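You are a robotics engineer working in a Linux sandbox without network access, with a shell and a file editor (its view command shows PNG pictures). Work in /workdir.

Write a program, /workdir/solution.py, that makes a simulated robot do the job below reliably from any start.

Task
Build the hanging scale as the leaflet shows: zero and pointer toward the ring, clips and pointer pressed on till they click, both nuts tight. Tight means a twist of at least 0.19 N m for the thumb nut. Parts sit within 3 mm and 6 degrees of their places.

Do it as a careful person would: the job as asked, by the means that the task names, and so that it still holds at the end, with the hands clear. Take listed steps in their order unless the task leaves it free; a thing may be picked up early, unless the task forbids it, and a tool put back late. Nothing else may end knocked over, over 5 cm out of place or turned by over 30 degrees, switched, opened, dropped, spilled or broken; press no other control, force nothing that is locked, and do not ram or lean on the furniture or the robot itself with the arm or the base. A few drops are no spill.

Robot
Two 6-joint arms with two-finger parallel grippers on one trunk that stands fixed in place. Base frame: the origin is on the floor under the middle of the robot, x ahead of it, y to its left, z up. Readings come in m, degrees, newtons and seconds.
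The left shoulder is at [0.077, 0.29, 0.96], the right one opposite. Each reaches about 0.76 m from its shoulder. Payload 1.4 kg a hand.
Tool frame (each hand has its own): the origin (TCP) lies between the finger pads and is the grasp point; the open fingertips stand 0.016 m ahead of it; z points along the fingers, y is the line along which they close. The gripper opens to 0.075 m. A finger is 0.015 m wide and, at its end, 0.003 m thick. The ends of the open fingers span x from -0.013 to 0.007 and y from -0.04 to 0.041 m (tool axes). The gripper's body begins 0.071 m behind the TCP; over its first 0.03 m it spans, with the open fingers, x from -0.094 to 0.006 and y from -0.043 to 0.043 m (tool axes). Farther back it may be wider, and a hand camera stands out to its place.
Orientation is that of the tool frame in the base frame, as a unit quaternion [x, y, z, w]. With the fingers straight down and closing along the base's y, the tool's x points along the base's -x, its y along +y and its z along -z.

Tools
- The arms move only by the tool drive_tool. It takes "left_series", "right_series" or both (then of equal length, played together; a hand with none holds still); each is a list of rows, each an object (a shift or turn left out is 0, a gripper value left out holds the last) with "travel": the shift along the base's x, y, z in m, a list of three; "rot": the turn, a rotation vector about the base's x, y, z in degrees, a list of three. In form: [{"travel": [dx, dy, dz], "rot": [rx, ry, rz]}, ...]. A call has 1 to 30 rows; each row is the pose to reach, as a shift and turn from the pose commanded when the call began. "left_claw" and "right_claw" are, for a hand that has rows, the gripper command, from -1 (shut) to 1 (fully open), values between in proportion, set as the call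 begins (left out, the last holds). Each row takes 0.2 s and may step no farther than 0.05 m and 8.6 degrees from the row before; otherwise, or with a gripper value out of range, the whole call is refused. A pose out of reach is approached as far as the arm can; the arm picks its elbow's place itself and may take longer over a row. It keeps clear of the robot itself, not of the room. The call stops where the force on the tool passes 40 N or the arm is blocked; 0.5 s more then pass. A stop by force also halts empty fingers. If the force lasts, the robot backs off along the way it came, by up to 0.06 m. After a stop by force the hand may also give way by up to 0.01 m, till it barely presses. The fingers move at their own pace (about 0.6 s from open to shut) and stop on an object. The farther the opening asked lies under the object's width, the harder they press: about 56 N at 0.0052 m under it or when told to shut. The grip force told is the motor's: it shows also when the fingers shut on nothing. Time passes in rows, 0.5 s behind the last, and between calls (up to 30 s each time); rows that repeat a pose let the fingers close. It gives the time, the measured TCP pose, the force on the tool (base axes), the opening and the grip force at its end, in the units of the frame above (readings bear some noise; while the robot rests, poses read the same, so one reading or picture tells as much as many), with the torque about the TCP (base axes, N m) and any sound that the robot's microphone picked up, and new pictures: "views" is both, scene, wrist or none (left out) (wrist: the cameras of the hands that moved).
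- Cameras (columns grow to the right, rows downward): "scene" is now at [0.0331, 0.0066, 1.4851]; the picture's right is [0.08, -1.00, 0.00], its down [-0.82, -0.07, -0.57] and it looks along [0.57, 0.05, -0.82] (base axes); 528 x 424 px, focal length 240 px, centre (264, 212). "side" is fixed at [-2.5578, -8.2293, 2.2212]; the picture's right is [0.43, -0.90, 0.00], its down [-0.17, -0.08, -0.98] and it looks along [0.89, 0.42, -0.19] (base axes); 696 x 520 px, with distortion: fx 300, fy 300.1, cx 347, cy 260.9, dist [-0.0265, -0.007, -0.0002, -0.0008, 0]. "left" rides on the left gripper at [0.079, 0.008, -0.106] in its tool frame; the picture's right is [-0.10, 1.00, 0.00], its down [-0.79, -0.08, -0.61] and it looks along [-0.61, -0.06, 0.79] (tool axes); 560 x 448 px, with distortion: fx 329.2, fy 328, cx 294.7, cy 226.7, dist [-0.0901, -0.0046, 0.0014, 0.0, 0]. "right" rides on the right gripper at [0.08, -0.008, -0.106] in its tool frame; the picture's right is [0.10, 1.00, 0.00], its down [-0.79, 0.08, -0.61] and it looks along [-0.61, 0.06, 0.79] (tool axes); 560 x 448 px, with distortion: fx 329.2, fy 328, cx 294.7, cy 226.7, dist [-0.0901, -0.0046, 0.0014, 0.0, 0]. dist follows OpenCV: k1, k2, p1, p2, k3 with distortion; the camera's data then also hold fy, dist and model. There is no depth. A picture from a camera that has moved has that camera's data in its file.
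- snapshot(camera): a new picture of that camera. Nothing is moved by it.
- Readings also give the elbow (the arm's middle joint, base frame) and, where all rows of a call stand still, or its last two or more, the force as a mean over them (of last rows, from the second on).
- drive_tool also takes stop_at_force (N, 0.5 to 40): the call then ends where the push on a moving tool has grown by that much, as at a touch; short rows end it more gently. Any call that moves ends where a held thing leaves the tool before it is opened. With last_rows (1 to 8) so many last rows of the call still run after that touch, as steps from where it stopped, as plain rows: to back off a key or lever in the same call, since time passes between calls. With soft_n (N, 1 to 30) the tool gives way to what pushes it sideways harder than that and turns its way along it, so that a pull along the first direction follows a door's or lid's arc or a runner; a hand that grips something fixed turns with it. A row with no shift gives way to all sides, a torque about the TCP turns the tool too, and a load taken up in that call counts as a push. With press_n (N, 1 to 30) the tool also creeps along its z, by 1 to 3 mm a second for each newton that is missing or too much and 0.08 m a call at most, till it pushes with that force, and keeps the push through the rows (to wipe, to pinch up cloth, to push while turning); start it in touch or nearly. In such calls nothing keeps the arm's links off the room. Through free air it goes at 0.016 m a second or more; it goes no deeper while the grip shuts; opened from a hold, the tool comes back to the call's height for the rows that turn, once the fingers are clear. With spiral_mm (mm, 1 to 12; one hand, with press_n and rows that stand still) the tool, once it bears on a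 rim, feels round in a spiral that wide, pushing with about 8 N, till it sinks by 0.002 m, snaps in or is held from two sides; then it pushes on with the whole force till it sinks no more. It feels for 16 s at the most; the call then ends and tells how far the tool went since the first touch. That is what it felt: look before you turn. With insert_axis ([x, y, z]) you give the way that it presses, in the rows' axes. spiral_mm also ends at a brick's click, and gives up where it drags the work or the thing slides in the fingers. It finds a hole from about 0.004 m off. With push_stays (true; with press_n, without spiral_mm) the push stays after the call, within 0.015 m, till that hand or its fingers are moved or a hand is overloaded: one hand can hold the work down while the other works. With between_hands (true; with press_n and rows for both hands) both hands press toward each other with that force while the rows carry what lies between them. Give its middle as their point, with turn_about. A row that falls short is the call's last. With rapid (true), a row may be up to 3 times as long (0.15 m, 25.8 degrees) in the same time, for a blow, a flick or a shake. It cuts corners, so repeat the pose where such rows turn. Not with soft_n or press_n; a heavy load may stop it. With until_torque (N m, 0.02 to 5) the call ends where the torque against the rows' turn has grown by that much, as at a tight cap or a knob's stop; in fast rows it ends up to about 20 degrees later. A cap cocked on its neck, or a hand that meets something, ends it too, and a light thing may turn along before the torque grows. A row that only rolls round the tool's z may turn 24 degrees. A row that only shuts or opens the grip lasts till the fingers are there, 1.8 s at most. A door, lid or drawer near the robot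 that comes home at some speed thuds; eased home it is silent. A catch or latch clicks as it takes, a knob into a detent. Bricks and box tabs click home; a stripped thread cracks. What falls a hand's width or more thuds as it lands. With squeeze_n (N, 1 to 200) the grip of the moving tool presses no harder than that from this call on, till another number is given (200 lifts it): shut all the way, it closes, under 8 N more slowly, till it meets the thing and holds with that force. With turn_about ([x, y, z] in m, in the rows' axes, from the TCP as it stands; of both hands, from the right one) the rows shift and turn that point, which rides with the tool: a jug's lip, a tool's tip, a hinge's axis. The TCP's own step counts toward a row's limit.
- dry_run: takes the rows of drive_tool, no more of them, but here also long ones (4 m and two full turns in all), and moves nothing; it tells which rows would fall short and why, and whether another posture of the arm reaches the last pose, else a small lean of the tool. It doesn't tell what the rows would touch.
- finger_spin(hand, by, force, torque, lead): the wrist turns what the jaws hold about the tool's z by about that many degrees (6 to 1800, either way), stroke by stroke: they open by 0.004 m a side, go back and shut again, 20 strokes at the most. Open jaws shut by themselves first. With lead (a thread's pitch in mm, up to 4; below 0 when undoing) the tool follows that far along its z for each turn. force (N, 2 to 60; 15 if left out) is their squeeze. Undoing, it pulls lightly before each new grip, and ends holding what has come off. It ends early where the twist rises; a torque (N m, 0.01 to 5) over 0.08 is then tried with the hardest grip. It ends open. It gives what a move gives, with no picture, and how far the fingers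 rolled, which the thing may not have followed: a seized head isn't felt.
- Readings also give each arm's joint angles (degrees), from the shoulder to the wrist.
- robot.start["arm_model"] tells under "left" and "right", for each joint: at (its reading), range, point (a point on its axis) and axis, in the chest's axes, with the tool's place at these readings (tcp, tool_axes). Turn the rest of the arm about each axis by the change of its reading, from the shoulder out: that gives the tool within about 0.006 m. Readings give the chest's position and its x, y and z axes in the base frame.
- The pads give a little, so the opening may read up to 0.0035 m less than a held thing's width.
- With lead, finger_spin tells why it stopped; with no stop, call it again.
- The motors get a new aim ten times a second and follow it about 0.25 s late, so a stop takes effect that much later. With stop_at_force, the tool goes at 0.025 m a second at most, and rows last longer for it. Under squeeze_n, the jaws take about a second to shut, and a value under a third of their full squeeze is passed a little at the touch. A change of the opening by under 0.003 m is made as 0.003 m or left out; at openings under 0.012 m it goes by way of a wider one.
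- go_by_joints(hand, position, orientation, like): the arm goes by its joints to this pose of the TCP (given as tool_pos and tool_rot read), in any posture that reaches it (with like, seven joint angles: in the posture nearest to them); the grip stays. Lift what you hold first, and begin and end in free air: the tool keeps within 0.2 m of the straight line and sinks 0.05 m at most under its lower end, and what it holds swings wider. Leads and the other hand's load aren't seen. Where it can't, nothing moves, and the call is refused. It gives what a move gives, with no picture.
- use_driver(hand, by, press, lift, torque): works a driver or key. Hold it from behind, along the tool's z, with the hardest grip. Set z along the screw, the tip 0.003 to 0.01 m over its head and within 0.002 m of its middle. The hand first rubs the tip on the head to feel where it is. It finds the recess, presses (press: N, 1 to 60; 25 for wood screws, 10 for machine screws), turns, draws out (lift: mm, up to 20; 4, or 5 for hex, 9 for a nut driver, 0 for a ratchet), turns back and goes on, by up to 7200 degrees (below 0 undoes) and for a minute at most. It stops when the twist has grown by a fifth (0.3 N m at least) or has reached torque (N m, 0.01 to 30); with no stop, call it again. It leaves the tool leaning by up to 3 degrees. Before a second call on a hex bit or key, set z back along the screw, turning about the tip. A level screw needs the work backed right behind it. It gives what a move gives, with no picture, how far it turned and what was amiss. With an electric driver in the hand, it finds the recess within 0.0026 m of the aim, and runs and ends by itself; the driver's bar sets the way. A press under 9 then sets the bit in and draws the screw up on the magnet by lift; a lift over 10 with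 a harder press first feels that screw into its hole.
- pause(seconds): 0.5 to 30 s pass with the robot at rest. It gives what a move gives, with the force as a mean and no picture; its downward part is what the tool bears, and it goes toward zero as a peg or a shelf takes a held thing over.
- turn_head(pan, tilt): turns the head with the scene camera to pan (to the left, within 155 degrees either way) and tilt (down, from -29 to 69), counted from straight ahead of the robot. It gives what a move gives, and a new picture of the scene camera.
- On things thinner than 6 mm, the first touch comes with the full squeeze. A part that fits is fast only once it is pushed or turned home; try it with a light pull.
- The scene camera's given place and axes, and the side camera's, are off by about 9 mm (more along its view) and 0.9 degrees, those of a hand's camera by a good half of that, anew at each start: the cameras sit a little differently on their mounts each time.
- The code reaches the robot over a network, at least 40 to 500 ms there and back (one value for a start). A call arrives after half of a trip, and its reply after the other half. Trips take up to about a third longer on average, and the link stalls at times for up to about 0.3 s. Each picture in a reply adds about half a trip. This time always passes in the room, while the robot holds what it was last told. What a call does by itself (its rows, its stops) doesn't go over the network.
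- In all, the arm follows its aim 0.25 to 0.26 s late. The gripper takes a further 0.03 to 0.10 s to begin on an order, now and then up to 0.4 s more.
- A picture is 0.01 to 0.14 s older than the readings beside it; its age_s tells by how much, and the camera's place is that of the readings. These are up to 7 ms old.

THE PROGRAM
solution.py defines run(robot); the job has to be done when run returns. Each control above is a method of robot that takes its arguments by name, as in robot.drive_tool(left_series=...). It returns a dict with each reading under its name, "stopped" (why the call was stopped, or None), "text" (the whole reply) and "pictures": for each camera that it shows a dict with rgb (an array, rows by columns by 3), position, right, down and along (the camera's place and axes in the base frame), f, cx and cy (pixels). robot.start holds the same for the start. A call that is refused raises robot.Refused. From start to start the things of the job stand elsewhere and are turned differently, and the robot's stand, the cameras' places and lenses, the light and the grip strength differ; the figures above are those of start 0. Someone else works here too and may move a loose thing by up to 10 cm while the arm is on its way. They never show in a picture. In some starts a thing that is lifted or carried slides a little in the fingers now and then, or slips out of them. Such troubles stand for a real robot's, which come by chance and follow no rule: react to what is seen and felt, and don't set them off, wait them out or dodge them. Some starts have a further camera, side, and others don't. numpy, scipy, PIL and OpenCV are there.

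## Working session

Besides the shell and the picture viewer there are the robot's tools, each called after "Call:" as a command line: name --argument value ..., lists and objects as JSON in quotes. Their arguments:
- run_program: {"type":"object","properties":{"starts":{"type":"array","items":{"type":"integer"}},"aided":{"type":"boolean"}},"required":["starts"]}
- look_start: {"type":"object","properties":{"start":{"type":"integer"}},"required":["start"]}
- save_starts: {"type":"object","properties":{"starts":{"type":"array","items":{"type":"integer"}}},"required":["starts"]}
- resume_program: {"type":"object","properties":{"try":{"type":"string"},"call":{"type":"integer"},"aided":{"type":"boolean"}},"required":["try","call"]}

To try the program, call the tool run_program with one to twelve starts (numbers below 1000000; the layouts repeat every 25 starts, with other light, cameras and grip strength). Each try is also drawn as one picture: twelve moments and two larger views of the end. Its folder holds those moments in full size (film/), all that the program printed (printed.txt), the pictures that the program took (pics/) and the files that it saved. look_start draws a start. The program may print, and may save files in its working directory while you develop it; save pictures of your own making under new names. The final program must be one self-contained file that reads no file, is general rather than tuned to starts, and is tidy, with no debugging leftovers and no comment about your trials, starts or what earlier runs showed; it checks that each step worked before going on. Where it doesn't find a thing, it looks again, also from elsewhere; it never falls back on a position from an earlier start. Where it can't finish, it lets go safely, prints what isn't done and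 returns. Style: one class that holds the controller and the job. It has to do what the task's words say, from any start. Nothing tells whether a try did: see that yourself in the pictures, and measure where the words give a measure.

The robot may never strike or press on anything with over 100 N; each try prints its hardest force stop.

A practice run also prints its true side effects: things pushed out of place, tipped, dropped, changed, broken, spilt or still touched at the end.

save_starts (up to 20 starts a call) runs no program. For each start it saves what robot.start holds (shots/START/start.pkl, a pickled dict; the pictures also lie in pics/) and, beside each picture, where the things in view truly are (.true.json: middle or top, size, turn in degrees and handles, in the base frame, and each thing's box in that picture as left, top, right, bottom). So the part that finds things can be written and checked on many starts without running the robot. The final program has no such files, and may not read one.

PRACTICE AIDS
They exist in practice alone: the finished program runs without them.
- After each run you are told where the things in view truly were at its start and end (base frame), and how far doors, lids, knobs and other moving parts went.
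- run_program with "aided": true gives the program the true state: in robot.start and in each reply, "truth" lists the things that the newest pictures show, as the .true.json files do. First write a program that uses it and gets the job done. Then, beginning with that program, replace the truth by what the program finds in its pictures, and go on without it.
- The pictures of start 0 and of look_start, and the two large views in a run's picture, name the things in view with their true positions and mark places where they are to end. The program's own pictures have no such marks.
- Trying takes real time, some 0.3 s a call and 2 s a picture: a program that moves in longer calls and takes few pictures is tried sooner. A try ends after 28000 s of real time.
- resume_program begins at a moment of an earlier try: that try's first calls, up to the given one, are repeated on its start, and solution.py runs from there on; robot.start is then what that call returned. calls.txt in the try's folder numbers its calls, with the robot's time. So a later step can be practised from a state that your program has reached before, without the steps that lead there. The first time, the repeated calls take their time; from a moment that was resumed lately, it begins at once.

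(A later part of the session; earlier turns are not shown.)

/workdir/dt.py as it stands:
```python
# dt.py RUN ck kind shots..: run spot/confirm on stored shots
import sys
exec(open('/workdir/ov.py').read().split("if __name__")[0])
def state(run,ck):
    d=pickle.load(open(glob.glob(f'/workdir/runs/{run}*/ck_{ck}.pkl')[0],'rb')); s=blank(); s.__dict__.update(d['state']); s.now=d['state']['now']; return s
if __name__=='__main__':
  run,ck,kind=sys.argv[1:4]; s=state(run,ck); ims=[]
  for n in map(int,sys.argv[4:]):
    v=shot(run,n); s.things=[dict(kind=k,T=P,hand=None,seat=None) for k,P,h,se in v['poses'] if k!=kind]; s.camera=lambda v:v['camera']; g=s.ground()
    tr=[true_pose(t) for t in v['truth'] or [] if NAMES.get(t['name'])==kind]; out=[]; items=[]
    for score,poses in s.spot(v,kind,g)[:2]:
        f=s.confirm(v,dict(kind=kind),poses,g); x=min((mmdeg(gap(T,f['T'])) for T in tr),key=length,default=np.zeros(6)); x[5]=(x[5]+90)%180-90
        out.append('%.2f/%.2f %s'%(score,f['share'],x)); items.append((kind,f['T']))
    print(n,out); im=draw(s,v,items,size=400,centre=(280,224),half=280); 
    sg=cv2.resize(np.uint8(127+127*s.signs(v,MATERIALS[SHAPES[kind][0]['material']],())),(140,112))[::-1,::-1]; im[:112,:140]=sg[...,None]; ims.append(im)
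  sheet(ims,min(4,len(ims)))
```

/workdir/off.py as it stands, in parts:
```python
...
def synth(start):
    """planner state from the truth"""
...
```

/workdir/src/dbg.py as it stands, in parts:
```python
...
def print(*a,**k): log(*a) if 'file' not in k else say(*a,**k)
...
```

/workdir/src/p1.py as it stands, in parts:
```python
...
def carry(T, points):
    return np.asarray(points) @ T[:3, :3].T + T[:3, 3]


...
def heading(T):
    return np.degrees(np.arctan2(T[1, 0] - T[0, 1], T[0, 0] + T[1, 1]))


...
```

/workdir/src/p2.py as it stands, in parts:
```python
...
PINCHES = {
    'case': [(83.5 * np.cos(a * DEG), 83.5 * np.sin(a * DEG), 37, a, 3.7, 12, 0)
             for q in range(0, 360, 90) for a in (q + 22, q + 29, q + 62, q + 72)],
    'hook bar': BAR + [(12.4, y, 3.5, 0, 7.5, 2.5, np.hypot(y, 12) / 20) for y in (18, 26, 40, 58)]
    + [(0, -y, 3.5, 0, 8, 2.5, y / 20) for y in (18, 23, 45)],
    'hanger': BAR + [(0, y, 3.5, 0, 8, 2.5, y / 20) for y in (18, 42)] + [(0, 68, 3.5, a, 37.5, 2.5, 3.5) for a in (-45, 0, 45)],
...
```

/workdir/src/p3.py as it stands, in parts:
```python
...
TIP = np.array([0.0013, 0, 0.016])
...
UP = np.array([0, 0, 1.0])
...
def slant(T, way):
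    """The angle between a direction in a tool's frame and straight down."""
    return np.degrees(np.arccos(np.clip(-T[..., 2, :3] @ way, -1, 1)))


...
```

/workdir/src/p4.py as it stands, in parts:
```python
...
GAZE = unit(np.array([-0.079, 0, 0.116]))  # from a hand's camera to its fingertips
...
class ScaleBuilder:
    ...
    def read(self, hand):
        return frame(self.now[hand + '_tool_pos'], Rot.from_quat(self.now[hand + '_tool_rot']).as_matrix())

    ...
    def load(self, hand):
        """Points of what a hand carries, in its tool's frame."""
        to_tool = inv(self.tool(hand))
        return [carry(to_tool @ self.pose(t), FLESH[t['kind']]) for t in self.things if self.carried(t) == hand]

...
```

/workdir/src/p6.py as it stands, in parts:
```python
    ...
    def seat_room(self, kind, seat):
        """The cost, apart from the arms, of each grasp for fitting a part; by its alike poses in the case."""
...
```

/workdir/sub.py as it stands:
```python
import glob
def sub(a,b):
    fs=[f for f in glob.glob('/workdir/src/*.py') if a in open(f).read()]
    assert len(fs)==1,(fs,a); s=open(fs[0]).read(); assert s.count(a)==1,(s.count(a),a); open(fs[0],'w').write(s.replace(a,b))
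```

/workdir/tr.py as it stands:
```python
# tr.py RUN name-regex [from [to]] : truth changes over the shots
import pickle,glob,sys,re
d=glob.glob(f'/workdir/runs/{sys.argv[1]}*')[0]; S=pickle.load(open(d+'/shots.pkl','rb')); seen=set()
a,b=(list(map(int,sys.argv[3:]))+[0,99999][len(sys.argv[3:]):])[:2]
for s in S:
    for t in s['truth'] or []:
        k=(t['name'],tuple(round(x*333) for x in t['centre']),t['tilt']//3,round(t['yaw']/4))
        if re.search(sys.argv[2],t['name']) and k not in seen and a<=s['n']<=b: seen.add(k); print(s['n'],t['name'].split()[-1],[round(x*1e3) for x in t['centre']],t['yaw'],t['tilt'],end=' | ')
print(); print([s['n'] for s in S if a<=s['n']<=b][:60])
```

```bash
cd /workdir && cat > t.py <<'EOF'
exec(open('/workdir/off.py').read())
s=synth(4)
for kind in PINCHES:
    if kind=='case': continue
    poses,c=s.seat_room(kind,0); G=s.grasps[kind]['tool']; c=c.min(0); tip=carry(G,TIP) if 0 else (G@np.r_[TIP,1])[:,:3]*1e3
    print(kind,len(G),np.isfinite(c).sum()); seen=[]
    for g in np.argsort(c):
        key=(*np.round(tip[g,:2]/4),round(heading(G[g])/20))
        if np.isfinite(c[g]) and key not in seen and len(seen)<(14 if kind in('hanger','hook bar') else 3): seen.append(key); print('   g%d %.1f'%(g,c[g]),tip[g].round(),'h%.0f tilt %.0f gaze %.0f w%.0f'%(heading(G[g]),slant(poses[0]@G[g],UP),slant(poses[0]@G[g],GAZE),s.grasps[kind]['width'][g]*1e3))
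EOF
python t.py; grep -h "take hanger" -B1 runs/03[79]_start10*/log.txt | grep route | cut -c1-40 | tr '\n' ';'
```

```text
hook bar 237 65
   g97 0.5 [12. 18.  1.] h0 tilt 0 gaze 34 w8
   g96 0.6 [12. 18.  2.] h90 tilt 8 gaze 27 w8
   g98 1.0 [12. 18.  2.] h90 tilt 8 gaze 42 w8
   g24 1.8 [-21.   0.   1.] h0 tilt 0 gaze 34 w10
   g2 1.9 [-25.   0.   1.] h0 tilt 0 gaze 34 w10
   g106 2.0 [12. 26.  1.] h0 tilt 0 gaze 34 w8
   g107 2.4 [12. 26.  2.] h-90 tilt 8 gaze 42 w8
   g217 2.6 [  0. -45.   1.] h0 tilt 0 gaze 34 w8
   g119 2.7 [12. 26.  2.] h90 tilt 8 gaze 42 w8
   g216 2.7 [ -0. -45.   2.] h-90 tilt 8 gaze 27 w8
   g165 3.1 [12. 58.  2.] h90 tilt 8 gaze 27 w8
   g57 3.1 [-18.   0.   2.] h180 tilt 15 gaze 49 w10
   g206 3.3 [  0. -23.   1.] h0 tilt 0 gaze 34 w8
   g205 3.4 [ -0. -23.   2.] h90 tilt 8 gaze 27 w8
hanger 213 61
   g183 1.8 [ 0. 68.  1.] h0 tilt 0 gaze 34 w38
   g182 1.8 [-0. 68.  2.] h90 tilt 8 gaze 27 w38
   g158 1.8 [-0. 68.  2.] h45 tilt 8 gaze 27 w38
   g204 1.8 [ 0. 68.  2.] h135 tilt 8 gaze 27 w38
   g24 3.3 [-21.   0.   1.] h0 tilt 0 gaze 34 w10
   g2 3.4 [-25.   0.   1.] h0 tilt 0 gaze 34 w10
   g100 3.4 [25.  0.  1.] h0 tilt 0 gaze 34 w10
   g172 3.4 [ 0. 68.  2.] h-90 tilt 8 gaze 42 w38
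   g99 3.5 [25. -0.  2.] h180 tilt 8 gaze 27 w10
   g44 3.6 [-17.   0.   2.] h0 tilt 8 gaze 42 w10
   g57 4.6 [-18.   0.   2.] h180 tilt 15 gaze 49 w10
   g38 4.7 [-22.   0.   2.] h180 tilt 15 gaze 49 w10
   g74 8.9 [22.  0.  3.] h0 tilt 23 gaze 57 w10
   g17 9.0 [-26.   0.   3.] h180 tilt 23 gaze 57 w10
spring 78 44
   g31 1.5 [ 0. -0.  2.] h0 tilt 0 gaze 34 w13
   g43 1.6 [-0. -1.  3.] h90 tilt 8 gaze 27 w13
   g30 1.6 [-0.  1.  3.] h-90 tilt 8 gaze 27 w13
pinion 96 22
   g24 0.0 [ 0. -0. 33.] h0 tilt 0 gaze 34 w11
   g23 0.1 [-0.  1. 33.] h-90 tilt 8 gaze 27 w11
   g22 0.4 [-0.  2. 33.] h-90 tilt 15 gaze 19 w11
bridge 120 84
   g52 0.0 [0. 0. 1.] h0 tilt 0 gaze 34 w20
   g63 0.1 [ 0. -0.  2.] h180 tilt 8 gaze 27 w20
   g76 0.4 [20.  0.  1.] h0 tilt 0 gaze 34 w20
clip 144 26
   g24 0.0 [ 0. -0.  2.] h0 tilt 0 gaze 34 w15
   g23 0.3 [-0.  1.  2.] h-90 tilt 8 gaze 27 w15
dial 96 80
   g23 0.0 [ 0. -0.  3.] h0 tilt 0 gaze 34 w26
   g61 0.1 [0. 0. 4.] h-158 tilt 7 gaze 27 w26
   g22 0.1 [-0.  0.  4.] h-22 tilt 8 gaze 27 w26
pointer 312 264
   g174 0.0 [0. 0. 3.] h0 tilt 0 gaze 34 w16
   g160 0.3 [-0.  0.  4.] h-90 tilt 8 gaze 27 w16
   g173 0.3 [-0. -0.  4.] h90 tilt 8 gaze 27 w16
cover 66 58
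   g0 0.0 [-111.    0.    1.] h0 tilt 0 gaze 34 w24
   g28 0.0 [-104.    0.    1.] h0 tilt 0 gaze 34 w24
   g37 0.0 [104.   0.   1.] h0 tilt 0 gaze 34 w24
nut 96 22
   g24 0.0 [ 0. -0. 21.] h0 tilt 0 gaze 34 w25
   g23 0.1 [-0.  1. 21.] h-90 tilt 8 gaze 27 w25
   g21 0.8 [-0.  2. 21.] h-90 tilt 23 gaze 12 w25
<route 3.9 right 87 tilt 8 from [ 377.2 ;<route 8.6 right 62 tilt 22 from [ 413.3;<route 3.6 right 102 tilt 1 from [ 518.8;<route 9.9 right 66 tilt 7 from [ 447.8 ;<route 9.7 right 96 tilt 7 from [ 590.5 ;<route 8.3 right 34 tilt 15 from [ 536.8;<route 3.5 right 205 tilt 1 from [ 412. ;<route 3.5 right 183 tilt 1 from [ 379.6;<route 6.3 right 156 tilt 23 from [ 386.;<route 8.7 right 157 tilt 15 from [ 347.;<route 10.5 right 156 tilt 21 from [ 389;<route 8.7 right 120 tilt 8 from [ 415.4;<route 3.8 right 158 tilt 5 from [ 496.8;<route 4.4 right 184 tilt 8 from [ 490. ;<route 7.6 right 206 tilt 10 from [ 540.;<route 3.9 right 183 tilt 1 from [ 459. ;<route 10.8 right 56 tilt 8 from [ 448.7;<route 5.5 right 24 tilt 2 from [ 428.3 ;<route 9.3 right 172 tilt 7 from [ 594.7;<route 6.2 right 183 tilt 0 from [ 544.6;<route 6.6 right 57 tilt 15 from [ 521.6;<route 7.9 right 183 tilt 2 from [ 522. ;
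```

```bash
cd /workdir && cat > ed.tmp.py <<'EOF'
from sub import sub
sub(""" + [(0, 68, 3.5, a, 37.5, 2.5, 3.5) for a in (-45, 0, 45)],""",",")
EOF
python ed.tmp.py; python lg.py 039_start102 "fit_part hanger" | cut -c1-420 | head -50
```

```text
== 039_start102

> fit_part hanger 0 [call 209]
<route 3.5 right 183 tilt 1 from [379.6 -388.9 740.5] h-4.1 t0.9 to None cpu 0.0
> take hanger [call 209]; lower left -1.6 Fz 11.5; grip w 37.2;< take True
> insert hanger [call 220]
Trying again: the case has moved.
> empty_hands [call 222]
> put hanger [call 224]; lower left -1.2 Fz 7.3; grip w 54.1
> seek_case [call 232]
> fit_part hanger 0 [call 235]
<route 6.3 right 156 tilt 23 from [386.9 -346.6 740.8] h-2.1 t0.7 to None cpu 0.0
> take hanger [call 235]; lower left -2.0 Fz 1.5; grip w 0.0; grip w 48.9
> seek hanger [call 246]
add hanger [365.8 -325 748.1] h-28.7 t0.7 #387;< take False
<route 8.7 right 157 tilt 15 from [347 -359.1 740.9] h-28.7 t0.7 to None cpu 0.8
> take hanger [call 387]; lower left -1.6 Fz 5.3; grip w 38.5;< take True
> insert hanger [call 398]; offset #411 [-2.2 -2.8 28.4 -1.2 1.2 0.3] true [-1.7 -2.5 26 0 1 ]; STOP 413 stopped in row 1 (right hand): the force on the tool passed its limit at 45 N (the readings are from after the stop); the commanded pose is now the measured one; note 413 stopped in row 1 (right hand): the force on the tool passed its limit at 45 N (the readings are from after the stop); the commanded pose is now 
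Trying again: the hanger does not go on.
> empty_hands [call 608]
> put hanger [call 610]; lower left -1.0 Fz 5.6; grip w 56.4
> seek_case [call 619]
> fit_part hanger 0 [call 622]
<route 10.5 right 156 tilt 21 from [389.2 -339.9 740.9] h0.2 t1.1 to None cpu 0.8
> take hanger [call 622]; lower left -2.2 Fz 1.9; grip w 38.5;< take True
> insert hanger [call 635]; offset #651 [-0.1 0.1 17.9 0.1 -0.2 0.1] true [-1.3 0.4 15 0 1 ]; call 652 {4} r [490.1 -43.6 776.5] F [-7.4 -2.8 6.3] w 38.5 59.9 ; offset #653 [-2.2 -0 17.8 -0.8 0.8 0.3] true [-2.7 0.5 15 0 1 ]; offset #671 [-0.5 0.6 17.5 0.2 -0.8 -0.3] true [-1.2 1.9 18 0 2 ]; call 675 {4} r [491.2 -43.3 776.4] F [0.1 -1.9 6.4] w 38.5 60.1 ; offset #676 [-2.1 1.8 13.9 3.6 -2.1 0.1] true [-2.6 2 14 0 1 
Trying again: the hanger does not go on.
> empty_hands [call 828]
> put hanger [call 830]; STOP 831 stopped in row 4 (right hand): the force on the tool passed its limit at 40 N (the readings are from after the stop); the commanded pose is now the measured one; note 831 stopped in row 4 (right hand): the force on the tool passed its limit at 40 N (the readings are from after the stop); the commanded pose is now the measured one; STOP 832 stopped in row 2 (right hand): the force on 
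Trying again: the arm met something on its way, or lost its load.
> empty_hands [call 832]; STOP 834 stopped in row 1 (right hand): the force on the tool passed its limit at 40 N (the readings are from after the stop); the commanded pose is now the measured one; note 834 stopped in row 1 (right hand): the force on the tool passed its limit at 40 N (the readings are from after the stop); the commanded pose is now the measured one
> put hanger [call 834]; STOP 835 stopped in row 3 (right hand): the force on the tool passed its limit at 48 N (the readings are from after the stop); the commanded pose is now the measured one; note 835 stopped in row 3 (right hand): the force on the tool passed its limit at 48 N (the readings are from after the stop); the commanded pose is now the measured one; STOP 836 stopped in row 2 (right hand): the force on 
Trying again: the arm met something on its way, or lost its load.
> empty_hands [call 836]; STOP 838 stopped in row 1 (right hand): the force on the tool passed its limit at 49 N (the readings are from after the stop); the commanded pose is now the measured one; note 838 stopped in row 1 (right hand): the force on the tool passed its limit at 49 N (the readings are from after the stop); the commanded pose is now the measured one
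> put hanger [call 838]; STOP 839 stopped in row 3 (right hand): the force on the tool passed its limit at 57 N (the readings are from after the stop); the commanded pose is now the measured one; note 839 stopped in row 3 (right hand): the force on the tool passed its limit at 57 N (the readings are from after the stop); the commanded pose is now the measured one; STOP 840 stopped in row 2 (right hand): the force on 
Trying again: the arm met something on its way, or lost its load.
Traceback (most recent call last):; File "solution.py", line 2059, in _persist; File "solution.py", line 1930, in persist
RuntimeError: a step failed again and again

Stopped, as a step failed again and again Not fitted: hanger, spring, spring, pinion, bridge, clip, clip, dial, pointer, cover, nut, nut
> empty_hands [call 840]; STOP 842 stopped in row 1 (right hand): the force on the tool passed its limit at 52 N (the readings are from after the stop); the commanded pose is now the measured one; note 842 stopped in row 1 (right hand): the force on the tool passed its limit at 52 N (the readings are from after the stop); the commanded pose is now the measured one
> put hanger [call 842]; STOP 843 stopped in row 3 (right hand): the force on the tool passed its limit at 48 N (the readings are from after the stop); the commanded pose is now the measured one; note 843 stopped in row 3 (right hand): the force on the tool passed its limit at 48 N (the readings are from after the stop); the commanded pose is now the measured one; STOP 844 stopped in row 2 (right hand): the force on 
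While clearing the hands, the arm met something on its way, or lost its load.; STOP 845 stopped in row 3 (right hand): the force on the tool passed its limit at 48 N (the readings are from after the stop); the commanded pose is now the measured one; note 845 stopped in row 3 (right hand): the force on the tool passed its limit at 48 N (the readings are from after the stop); the commanded pose is now the measured one;
While clearing the hands, the arm met something on its way, or lost its load.; STOP 847 stopped in row 3 (right hand): the force on the tool passed its limit at 50 N (the readings are from after the stop); the commanded pose is now the measured one; note 847 stopped in row 3 (right hand): the force on the tool passed its limit at 50 N (the readings are from after the stop); the commanded pose is now the measured one;
Traceback (most recent call last):; File "solution.py", line 2023, in run; File "solution.py", line 2072, in experiment; File "solution.py", line 2070, in final; File "solution.py", line 1135, in glance; File "solution.py", line 966, in look_at; File "solution.py", line 914, in make_way; File "solution.py", line 911, in park; File "solution.py", line 905, in travel
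<run_path>.Mishap: the arm met something on its way, or lost its load
```

```bash
cd /workdir && grep -n "see #22[0-2]\|see #2[45][0-9] \|add hanger" runs/039_start102/log.txt | cut -c1-110 | head; python - <<'EOF'
import pickle
S=pickle.load(open('/workdir/runs/039_start102/shots.pkl','rb')); print([x['n'] for x in S if 215<x['n']<275 or 385<x['n']<420 or x['n']>815])
EOF
python ov.py 039_start102 4 400 222 248 250 252 411 651 2>&1 | tail -1
```

```text
53:add hanger [ 382.4 -350.1  748.4] h-4.1 t0.9 #60
221:  see #220 r hanger 0.2 125 [-0.1 -0.1  0.1  0.   0.  -0.4]
222:  see #220 r hanger 0.27 165 [-1.7  0.9  0.5  0.  -0.  -0.2]
223:  see #220 r hanger 0.39 217 [-3.4  1.8 -6.4  4.9  1.1 -2.1]
224:  see #220 r hanger 0.31 194 [-2.5 -0.9  3.3 -6.4  1.5 -0.8]
225:  see #220 r hanger 0.64 340 [ -3.9   4.1 -17.5  13.   -3.2  -2.9]
226:  see #220 r hanger 0.21 139 [ -1.5  -2.5  12.4 -13.7   3.1   0.3]
227:  see #220 r hanger 0.63 329 [ -4.1   4.3 -18.3  14.   -3.1  -3. ]
228:  see #220 r hanger 0.44 241 [-4.1  2.2 -6.3  4.7  3.2 -2.6]
229:  see #220 r hanger 0.17 95 [ 0.6  2.9 -0.7  2.   1.5  4.5]
[220, 222, 226, 232, 235, 238, 241, 248, 251, 254, 256, 259, 261, 263, 266, 269, 271, 274, 387, 389, 392, 398, 400, 404, 407, 411, 415, 419, 819, 824, 826]
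IndexError: list index out of range
```

View /workdir/runs/039_start102/film.png

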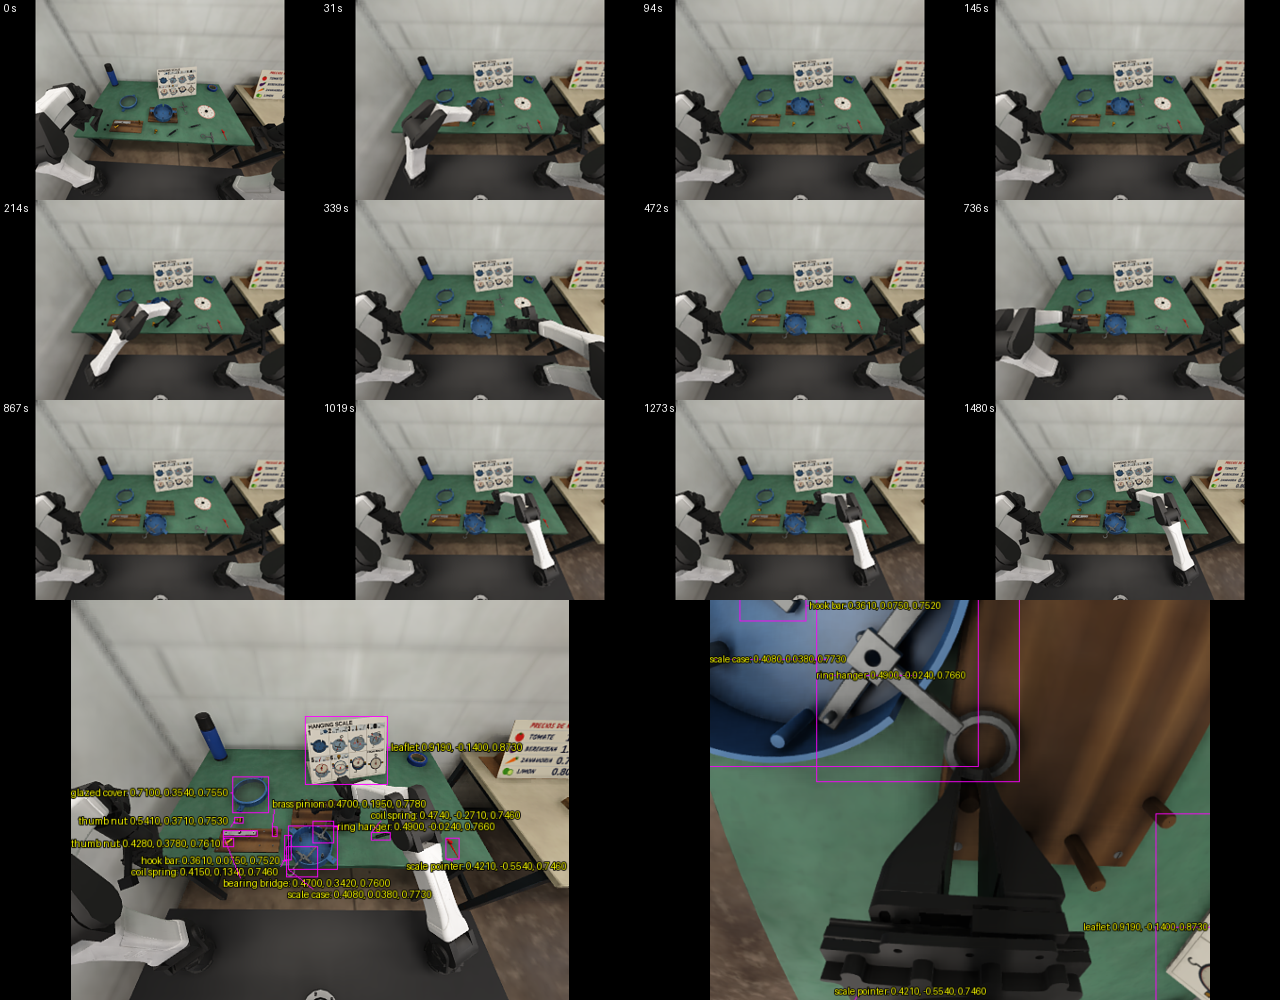

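```bash
cd /workdir && python lg.py 039_start102 "move_case|spot" "fit_part hanger" | cut -c1-330 | grep -v "^> seek\|^add\|^<route" | head -24; python tr.py 039_start102 "scale case" | head -12;  python dt.py 039_start102 209 hanger 248 251 254 256 259 261 263 387
```

```text
== 039_start102

> move_case [call 74]
> work_spot [call 74]
<spot [390.3 -11.7 740.2] h-150.0 t0.0
> take spring [call 74]; lower left -1.1 Fz 6.3; grip w 12.0;< take True
> put spring [call 84]; lower left -2.1 Fz 1.3; grip w 29.6
> take nut [call 92]; lower left -0.1 Fz 1.9; grip w 24.7;< take True
> put nut [call 102]; lower left -0.4 Fz 1.7; grip w 42.9
> take case [call 115]; lower left 1.7 Fz 1.6; grip w 3.4;< take True
> put case [call 127]; lower left -1.3 Fz 5.7; grip w 21.6
CHECKPOINT put 149 t=339
> fit_part hook bar 0 [call 149]
> take hook bar [call 149]; lower left -2.3 Fz 3.6; grip w 7.0;< take True
> put hook bar [call 161]; lower left -3.0 Fz 3.0; grip w 25.0
> take hook bar [call 169]; lower left -2.2 Fz 4.7; grip w 6.0;< take True
> insert hook bar [call 181]; offset #204 [-0 -0 17.5 -0.1 -0.1 0.2] true [-0 -0.5 16.5 0 1 ]; call 205 {4} r [359.6 11.6 761.2] F [2 0.7 6.7] w 6.0 59.9 ; offset #206 [0.6 -0.2 1.8 -0.1 -0.3 0.4] true [0.8 -1 -0.5 0 0 ];< insert None; grip w 23.9
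RELEASE hook bar #209 est [0.4 0.6 0.1] true [-0 -0.5 -0.5 0 0 ]
CHECKPOINT insert ('hook bar', 0) 209 t=414
> fit_part hanger 0 [call 209]
8 case [575, 0, 791] -90.0 0 | 127 case [568, 4, 816] -90.0 1 | 129 case [397, -8, 815] -147.0 1 | 135 case [388, -10, 773] -150.0 0 | 222 case [400, 36, 773] -133.0 0 | 407 case [402, 37, 773] -132.0 0 | 415 case [405, 39, 773] -130.0 0 | 503 case [407, 41, 773] -127.0 0 | 613 case [404, 37, 773] -131.0 0 | 676 case [404, 38, 773] -131.0 0 | 807 case [406, 37, 773] -130.0 0 | 826 case [408, 38, 773] -128.0 0 | 
[2, 4, 6, 8, 10, 12, 14, 16, 18, 20, 23, 25, 28, 30, 32, 34, 36, 39, 42, 45, 47, 50, 52, 55, 58, 60, 63, 66, 69, 72, 74, 76, 78, 84, 86, 92, 94, 96, 102, 104, 111, 113, 115, 117, 120, 127, 129, 135, 137, 139, 141, 144, 147, 149, 151, 154, 161, 163, 169, 171]
248 []
251 []
254 []
256 []
259 []
261 []
263 ['0.45/0.08 [290.8 147.5   1.2  -0.3  -0.5   7.7]']
387 ['0.84/0.88 [-4.4  2.4  0.4  0.4  0.6  0.3]']
```

View /workdir/v/a.png

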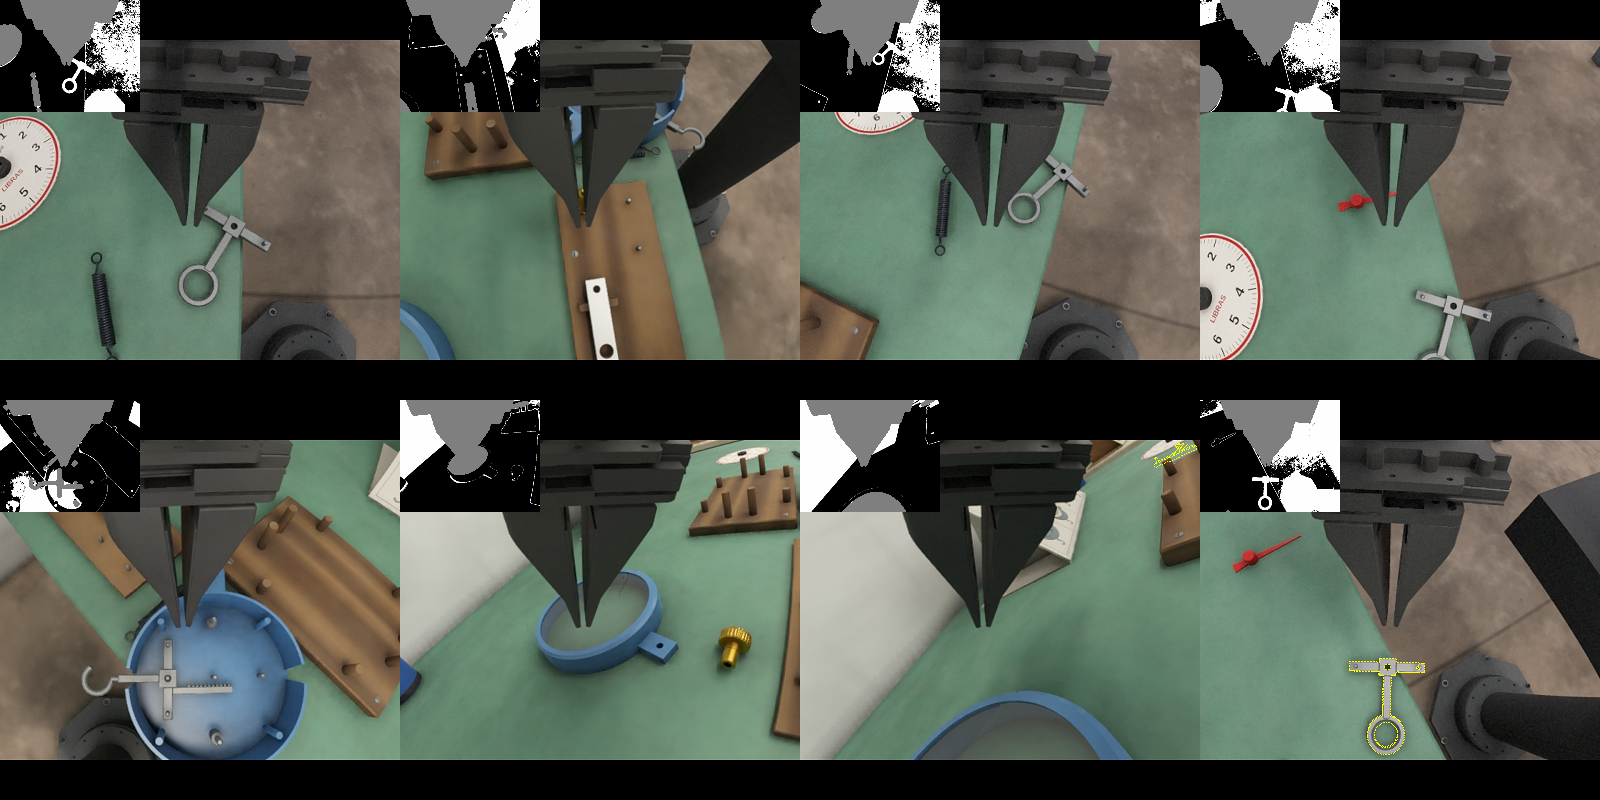

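```bash
cd /workdir && python lg.py 039_start105 "fit_part pointer" "fit_part cover" | sed 's/ offset #/ #/g; s/(the readings are from after the stop)//g; s/the commanded pose is now the measured one//g' | cut -c1-1500 | head -20;  python lg.py 039_start106 "fit_part clip 1" | cut -c1-700 | head -20;  python lg.py 039_start104 "fit_part cover" | cut -c1-200 | head -16
```

```text
== 039_start105

> fit_part pointer 0 [call 691]
<route 2.4 right 225 tilt 8 from [561.7 -469.4 740.6] h106.7 t1.5 to None cpu 0.0
> take pointer [call 691]; lower left -2.0 Fz 4.3; grip w 15.0;< take True
> insert pointer [call 703]; #712 [0.2 0.1 11 0.1 0.1 0.1] true [0.6 1.1 19 -6 17 ]; call 713 {4} r [462.9 -276.5 820.6] F [1.5 0.3 7.2] w 15.0 55.3 ; #714 [0.6 0.6 5.9 0.5 0.1 -0.3] true [0.9 2.1 14 -6 17 ]; #726 [-0.3 -0.1 10.1 -0.1 0.2 0.1] true [0 1.4 18 -5 17 ]; call 727 {4} r [462.7 -274.1 820.4] F [3.1 0.8 8.6] w 15.0 55.6 ; #728 [-0.8 0.3 5.9 -0.1 -0.1 0.2] true [0 1.4 14 -5 17 ]; call 729 {7, 'spiral_mm': 3} r [463.1 -276.1 820.1] F [-4.1 1.2 9.6] w 15.0 55.0 the right tool went since the first touch: [0.0003, -0.0005, -0.0001]; #730 [-0.1 -0.4 5.9 -0.7 -0.5 -0.6] true [-0.1 2.4 13 -6 16 ]; #734 [-0.1 0.3 8.1 -0.1 0.4 -0.5] true [0.3 2.3 16 -5 17 ]; call 735 {4} r [464.8 -276.1 821 ] F [4.6 1.9 7.9] w 15.0 54.7 ; #736 [0.5 1.4 6.7 0.3 0.2 -0.2] true [0.5 3.3 14 -5 17 ]; #744 [0.2 0.3 11.1 -0.3 0.2 0.2] true [1.2 1.8 19 -5 17 ]; call 745 {4} r [464 -277.3 820.5] F [-2.8 -0.7 7 ] w 15.0 55.2 ; #746 [1.5 0.8 5.4 -0.2 0.2 0.2] true [2.2 1.8 14 -5 17 ]; call 747 {7, 'spiral_mm': 3} r [463.9 -277.7 820.1] F [2.8 1 11.6] w 15.0 55.2 the right tool went since the first touch: [0.0002, -0.0003, -0.0001]; #748 [2.1 0.1 5.6 -0.9 -0.7 0 ] true [1.9 0.8 13 -5 16 ]; #756 [0.4 -0.1 10 0 0.4 -0 ] true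 [0.8 1.4 18 -5 17 ]; call 757 {4} r [464.2 -275.9 820.8] F [1.6 0.5 8.7] w 15.0 55.1 ; #758 [0.3 0.9 6.3 0.1 0.1 0.1] true [0.3 2.3 14 -5 17 ]; #771 [0.3 0.3 11.2 0.2 0.3 -0.5] true [1.2 1 20 -5 17 ]; call 772 {4} r [461.9 -275 820.4] F [0.6 1.3 7 ] w 15.0 55.3 ; #773 [-0 -1.1 5.2 -0.2
Trying again: the pointer does not go on.
> empty_hands [call 826]
> put pointer [call 828]; lower left -2.7 Fz 2.4; grip w 33.0
> seek_case [call 836]
> fit_part pointer 0 [call 838]
<route 0.0 right 174 tilt 1 from [431.2 -100.6 740.3] h-35.6 t0.6 to None cpu 0.0
> take pointer [call 838]; lower left -2.5 Fz 4.4; grip w 15.0;< take True
> insert pointer [call 849]; #871 [0.5 -0.2 11.5 -0.1 -0.1 -0.3] true [0.5 1.5 16 -1 8 ]; call 872 {4} r [467.1 -276.5 819 ] F [3.3 0.1 7.2] w 15.0 55.2 ; #873 [0.8 1 5.5 0.3 -0.2 -0.3] true [1 3.5 10 -1 9 ]; #876 [-0.2 -0.6 8.2 -0.1 0.1 -0.7] true [-0.5 1.8 12 -1 8 ]; call 877 {4} r [466 -275.9 819 ] F [4.8 0.6 7.3] w 15.0 54.5 ; #878 [-0.1 -0.5 6 0 -0 -0.5] true [-0.5 1.8 10 -1 8 ]; call 879 {7, 'spiral_mm': 3} r [466.5 -273.9 818.4] F [-5.9 -1 9.1] w 15.0 55.5 the right tool went since the first touch: [0.0006, 0.0004, 0.0]; #880 [0.2 -0.1 6 -0.3 -0.5 -1.1] true [-0.2 2.8 10 -1 8 ]; #888 [0.3 -0.1 9.9 -0 0.4 0.3] true [0.2 2.8 14 0 8 ]; call 889 {4} r [466 -276.1 818.7] F [-2.9 0.3 6.9] w 15.0 54.5 ; #890 [0.4 -0.8 6 0.2 0.4 0.3] true [-0.1 1.8 10 0 8 ]; #902 [0.1 0.4 9.5 -0.2 0.4 -0.2] true [0.4 3.5 13 0 8 ]; call 903 {4} r [467.3 -277 818.6] F [-4 -0.4 7.6] w 15.0 55.2 ; #904 [1.1 0.2 6 -0.2 0.4 -0.1] true [1.4 3.5 10 0 8 ]; call 905 {7, 'spiral_mm': 3} r [467.3 -276.8 818.4] F [3.4 0.7 10.7] w 15.0 54.2 the right tool went since the first touch: [-0.0001, 0.0002, 0.0]; #906 [1 0.2 6 -0.2 -0.1 -0.2] true [1.4 3.5 10 0 8 ]; #913 [0.1 -0.2 10.5 -0.2 0.6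 0.1] true [1.3 2.8 14 1 8 ]; call 914 {4} r [467.9 -275.4 819.1] F [5.2 0.5 7.7] w 15.0 54.9 ; #915 [-0.4 1.3 6.1 0 0.7 0.1] true [0.8 3.7 10 1 8 ]; #934 [0.6 0.8 10 -0.1 0 -0 ] true [0.7 3.7 14 0 8 ]; call 938 {4} r [466.5 -276.5 818.8] F [4.3 0.5 8.7] w 15.0 54.6 ; #939 [0.2 -0.1 5.8 0.1 -0.1 -0.1] true [0.2 2.8 10 0 8 ];
Trying again: the pointer does not go on.
> empty_hands [call 973]
> put pointer [call 974]; lower left -1.7 Fz 5.3; grip w 33.0
> seek_case [call 983]
> fit_part pointer 0 [call 985]
<route 0.4 right 122 tilt 0 from [435.9 -51.5 740.4] h29.6 t0.4 to None cpu 0.0
== 039_start106

> fit_part clip 1 [call 545]
<route inf left 0 tilt 180 from [439.5 157.5 738.8] h-0.0 t0.0 to None cpu 0.0
> draw_near clip [call 545]
Traceback (most recent call last):; File "solution.py", line 2059, in _persist; File "solution.py", line 1927, in persist; File "solution.py", line 1899, in do_step; File "solution.py", line 1879, in fit_part; File "solution.py", line 1670, in fetch; File "solution.py", line 1624, in draw_near
RuntimeError: the clip is out of reach

Stopped, as the clip is out of reach Not fitted: clip, dial, pointer, cover, nut, nut
> empty_hands [call 545]
FINAL hook bar [-0.5 -0.7 -0.5 0 0 ] | hanger [0.5 -0.7 0 -1 0 ] | spring [-0.3 1.9 0.5 0 0 ] | spring [0.8 -0.1 0.5 0 0 ] | pinion [0 0 0 0 0] | bridge [1.4 0.2 0 0 0 ] | clip [0.6 0.9 0 0 0 ] | clip [-115.4 0.9 0 0 0 ] | dial [20.7 588.2 -42.5 126 0 ] | poin

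== 039_start104

> fit_part cover 0 [call 828]
<route inf left 0 tilt 0 from [741.4 334.9 740.7] h81.3 t0.4 to None cpu 0.0
> draw_near cover [call 828]; bear 835 [-2.9 2.8 -7 ] moved [2.5 -0.1 -0 0.2 -0.6 0.1] F [-0.9 0 -0.7] heard: snap
> seek cover [call 837]
add cover [664 384.1 751.9] h57.1 t0.4 #839
<route 18.8 left 4 tilt 30 from [663.9 384.1 740.6] h57.1 t0.4 to [642.2 252.3 740 ] h30.0 t0.0 cpu 0.2
> take cover [call 839]; lower left -1.0 Fz 8.7; grip w 23.8;< take True
> put cover [call 850]; lower left -0.8 Fz 2.0; grip w 41.8
<route 14.0 right 7 tilt 50 from [644.1 252.4 740.5] h30.0 t0.3 to [474.2 -635.7 740 ] h-30.0 t0.0 cpu 0.2
> take cover [call 858];< take False
<route 20.7 left 20 tilt 31 from [654.8 256.7 747.2] h59.3 t1.0 to [642.2 252.3 740 ] h30.0 t0.0 cpu 0.2
> take cover [call 861];< take False
<route 14.1 right 7 tilt 50 from [649.6 252.2 740.5] h31.8 t0.1 to [474.2 -635.7 740 ] h-30.0 t0.0 cpu 0.2
> take cover [call 864];< take False
```

```bash
cd /workdir && python tr.py 039_start105 "pointer" 680 1060 | cut -c1-2200; grep -n "'pointer': \[" -A3 src/p2.py | head -5; python ov.py 039_start105 4 400 693:pointer:110 695:pointer:110 703:pointer:130 712:pointer:130 840:pointer:110 849:pointer:130 871:pointer:130 873:pointer:130
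```

```text
683 pointer [541, -473, 746] 107.0 0 | 703 pointer [541, -473, 775] 107.0 0 | 706 pointer [486, -268, 829] -77.0 6 | 709 pointer [484, -271, 829] -80.0 17 | 712 pointer [485, -272, 823] -81.0 17 | 714 pointer [486, -272, 818] -81.0 17 | 719 pointer [485, -273, 821] -80.0 17 | 723 pointer [484, -272, 821] -80.0 17 | 726 pointer [485, -271, 822] -80.0 17 | 728 pointer [485, -271, 818] -80.0 17 | 734 pointer [486, -271, 820] -80.0 17 | 830 pointer [438, -77, 780] -30.0 1 | 836 pointer [445, -82, 746] -36.0 0 | 849 pointer [444, -80, 776] -37.0 0 | 851 pointer [487, -272, 827] -74.0 2 | 853 pointer [487, -271, 823] -75.0 2 | 857 pointer [485, -268, 821] -74.0 2 | 860 pointer [485, -268, 824] -74.0 2 | 863 pointer [484, -269, 813] -74.0 2 | 867 pointer [486, -269, 816] -74.0 1 | 871 pointer [486, -270, 820] -76.0 8 | 873 pointer [488, -270, 814] -76.0 9 | 876 pointer [486, -269, 816] -76.0 8 | 878 pointer [486, -269, 814] -76.0 8 | 885 pointer [488, -267, 817] -75.0 8 | 902 pointer [488, -270, 817] -75.0 8 | 904 pointer [488, -270, 814] -75.0 8 | 910 pointer [487, -268, 814] -74.0 8 | 913 pointer [488, -269, 818] -74.0 8 | 915 pointer [488, -269, 814] -74.0 8 | 924 pointer [486, -268, 818] -74.0 8 | 946 pointer [485, -268, 816] -75.0 8 | 969 pointer [487, -268, 814] -75.0 8 | 976 pointer [429, -35, 777] 28.0 2 | 983 pointer [426, -34, 746] 29.0 0 | 995 pointer [433, -31, 778] 20.0 1 | 997 pointer [487, -270, 827] -74.0 6 | 1003 pointer [486, -268, 820] -73.0 7 | 1010 pointer [485, -269, 818] -73.0 7 | 1012 pointer [484, -269, 807] -73.0 7 | 1020 pointer [451, -82, 776] 51.0 1 | 1026 pointer [450, -85, 746] 61.0 0 | 1038 pointer [449, -86, 773] 61.0 0 | 1040 pointer [486, -267, 826] -75.0 2 | 1045 pointer [487, -271, 815] -75.0 1 | 1054 pointer [486, -270, 804] -76.0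 1 | 1058 pointer [485, -269, 803] -75.0 0 | 
[683, 688, 691, 694, 696, 703, 706, 709, 712, 714, 719, 723, 726, 728, 730, 734, 736, 740, 744, 746, 748, 753, 756, 758, 763, 767, 771, 773, 775, 780, 784, 788, 792, 796, 798, 801, 805, 809, 813, 817, 822, 824, 830, 836, 838, 840, 843, 849, 851, 853, 857, 860, 863, 867, 871, 873, 876, 878, 880, 885]
30:    'pointer': [tube(0, 0, 0, 11.3, 7.8, 'red'), prism([(-3.6, 6), (3.6, 6), (0.8, 67), (-0.8, 67)], 0, 1.7, 'red'),
31-                prism([(-3.7, -6), (3.7, -6), (6.1, -24.9), (-6.1, -24.9)], 0, 1.7, 'red')],
32-    'cover': [tube(0, 0, 0, 26.4, 86.3, 'blue', 78), tube(0, 0, 26.4, 30, 83.3, 'blue', 76.8), tube(0, 0, 27.4, 27.5, 76.8, 'glass')]
33-    + both_sides(lambda k: [box(k * 84, k * 119, -12.2, 12.2, 0, 9.6, 'blue'), hole(k * 106, 0, 9.6, 3.35)]),
--Traceback (most recent call last):
  File "/workdir/ov.py", line 13, in <module>
    a=a.split(':'); v=shot(run,int(a[0])); s=blank(); s.mount={v['hand']:v['mount']}
                      ~~~~^^^^^^^^^^^^^^^
  File "/workdir/ov.py", line 5, in shot
    d=glob.glob(f'/workdir/runs/{run}*')[0]; S=pickle.load(open(d+'/shots.pkl','rb')); m=[x for x in S if x['n']==n][0]
                                                                                         ~~~~~~~~~~~~~~~~~~~~~~~~~~~^^^
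IndexError: list index out of range
```

```bash
cd /workdir && python ov.py 039_start105 4 400 703:pointer:150 706:pointer:150 709:pointer:150 712:pointer:150 849:pointer:150 867:pointer:150 871:pointer:150 1010:pointer:150; grep "see #70[369] r pointer\|see #712 r pointer\|see #871 r pointer\|see #867 r poin" runs/039_start105/log.txt | cut -c1-100; cat hold.py
```

```text
  see #703 r pointer 0.74 75 [-0.2  0.3 -0.1 -0.   0.   0.2]
  see #703 r pointer 0.74 75 [-0.3  0.5 -0.3 -0.   0.  -0.5]
  see #703 r pointer 0.88 89 [-0.6 -0.5 -3.  -3.9  1.9 -0.2]
  see #703 r pointer 0.88 86 [ 0.2 -0.6 -3.9 -0.5 -6.5  1.9]
  see #703 r pointer 0.94 96 [-0.7 -0.3 -2.1 -5.1  3.4 -0.9]
  see #703 r pointer 0.73 77 [  1.3   0.7  -0.3   4.1 -10.1   3.4]
  see #703 r pointer 0.85 87 [ -0.5  -0.3   0.1 -13.5   8.1  -0.3]
  see #703 r pointer 0.91 94 [-0.7 -0.3 -2.2 -4.5  3.2 -1.1]
  see #703 r pointer 0.84 87 [-0.4 -0.6 -3.  -5.   0.7  0.9]
  see #706 r pointer 0.62 61 [ 0.1  0.  -0.   0.   0.  -0.1]
  see #706 r pointer 0.61 61 [ 0.3  0.2 -0.5  0.   0.  -0.2]
  see #706 r pointer 0.7 69 [ 0.3  0.6 -1.5 -2.4  5.   1.8]
  see #706 r pointer 0.74 75 [-0.1  0.4 -1.  -2.6  6.6  2.3]
  see #706 r pointer 0.66 73 [ 2.2  1.7 -1.7  5.8 -9.3 -0.2]
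  see #706 r pointer 0.78 80 [-0.5  0.3 -1.3 -4.8 10.1  3.6]
  see #706 r pointer 0.66 73 [  2.3   1.7  -1.5   6.5 -10.7  -0.2]
  see #706 r pointer 0.63 63 [ 0.8  0.7 -1.8 -0.9  1.4  0.3]
  see #706 r pointer 0.73 74 [ 0.   0.4 -1.2 -2.4  6.3  2.2]
  see #709 r pointer 0.71 75 [-0.1  0.4  0.1  0.   0.  -0.1]
  see #709 r pointer 0.66 68 [ 0.7  0.8 -0.2 -0.   0.   0.1]
  see #712 r pointer 0.66 70 [ 0.  -0.  -0.   0.  -0.   0.2]
  see #712 r pointer 0.63 67 [ 0.2  0.1 -0.3  0.   0.   0.4]
  see #867 r pointer 0.61 109 [-0.3  0.1 -0.1 -0.  -0.   0.2]
  see #867 r pointer 0.63 115 [-0.6  0.  -0.4 -0.  -0.   0.3]
  see #867 r pointer 0.67 131 [-0.1  0.2 -1.1 -1.2 -1.2  0.2]
  see #867 r pointer 0.7 106 [-2.3 -0.1  0.6  0.2  5.3  0.4]
  see #867 r pointer 0.64 127 [ 0.3  0.3 -1.2 -0.8 -3.3 -0. ]
  see #867 r pointer 0.78 133 [-2.6 -0.2  0.4 -1.4  9.3  1. ]
  see #867 r pointer 0.67 137 [ 1.   0.5 -1.9 -1.5 -6.2 -0.3]
  see #867 r pointer 0.65 127 [-0.4  0.1 -0.8 -0.8 -0.9  0.2]
  see #867 r pointer 0.47 75 [-2.4 -0.4 -1.6  2.   0.8  0.4]
  see #871 r pointer 0.69 125 [-0.1 -0.2 -0.2  0.  -0.  -0.1]
  see #871 r pointer 0.68 122 [-0.5 -0.3  0.1  0.  -0.  -0.1]
# hold.py kind.. : check_hold on stored shots with made-up slides
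import sys
exec(open('/workdir/ov.py').read().split("if __name__")[0])
RUNS=os.environ.get('RUNS','025_start0 028_start0 030_start0 035_start0 037_start102 037_start104 037_start106').split()
SL=[(0,0,0),(3,0,0),(-3,0,0),(0,4,0),(0,0,8),(0,0,-8),(2,4,14)]
for kind in sys.argv[1:]:
    res=[]
    for run in RUNS:
        S=pickle.load(open(glob.glob(f'/workdir/runs/{run}*')[0]+'/shots.pkl','rb')); held=[m for m in S if any(k==kind and h==m['hand'] for k,T,h,se in m['poses'] if h)]
        first=[i for i,m in enumerate(held) if m['tag']=='take' and i+1<len(held) and held[i+1]['tag']!='take']
        for i in first[:2]:
            v=shot(run,held[i+1]['n']); s=blank(); h=v['hand']; tool=v['camera']@inv(v['mount']); s.mount={h:v['mount']}; s.tool=lambda h:tool; s.root={h:np.zeros(3) for h in HANDS}; s.camera=lambda v:v['camera']; s.opening=lambda h:v['opening']; s.bench=.74
            s.things=[dict(kind=k,T=P,hand=hh,seat=None,hold=inv(tool)@P) for k,P,hh,se in v['poses']]; t=[t for t in s.things if t['hand']][0]; H0=t['hold']; sh=max(.6,max(f[2] for f in held[i]['fits'] if f[0]==kind)); row=[]
            for x,z,a in SL:
                piv=frame(TIP-4*MM*UP); t['hold']=inv(frame((x*MM,0,z*MM))@piv@turn('y',a)@inv(piv))@H0; t['share']=sh
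                ok=s.check_hold(t,v); e=mmdeg(gap(tool@H0,tool@t['hold'])); 
                if kind in ROUND: e[3:]=np.degrees(np.cross((tool@H0)[:3,2],(tool@t['hold'])[:3,2]))
                row.append((length(e[:2]),abs(e[2]),length(e[3:])) if ok else (-1,-1,-1))
            print(kind,run[:3]+run[-1],v['n'],'%.2f'%sh,' | '.join('%.0f %.0f %.0f'%r for r in row),flush=True)
```

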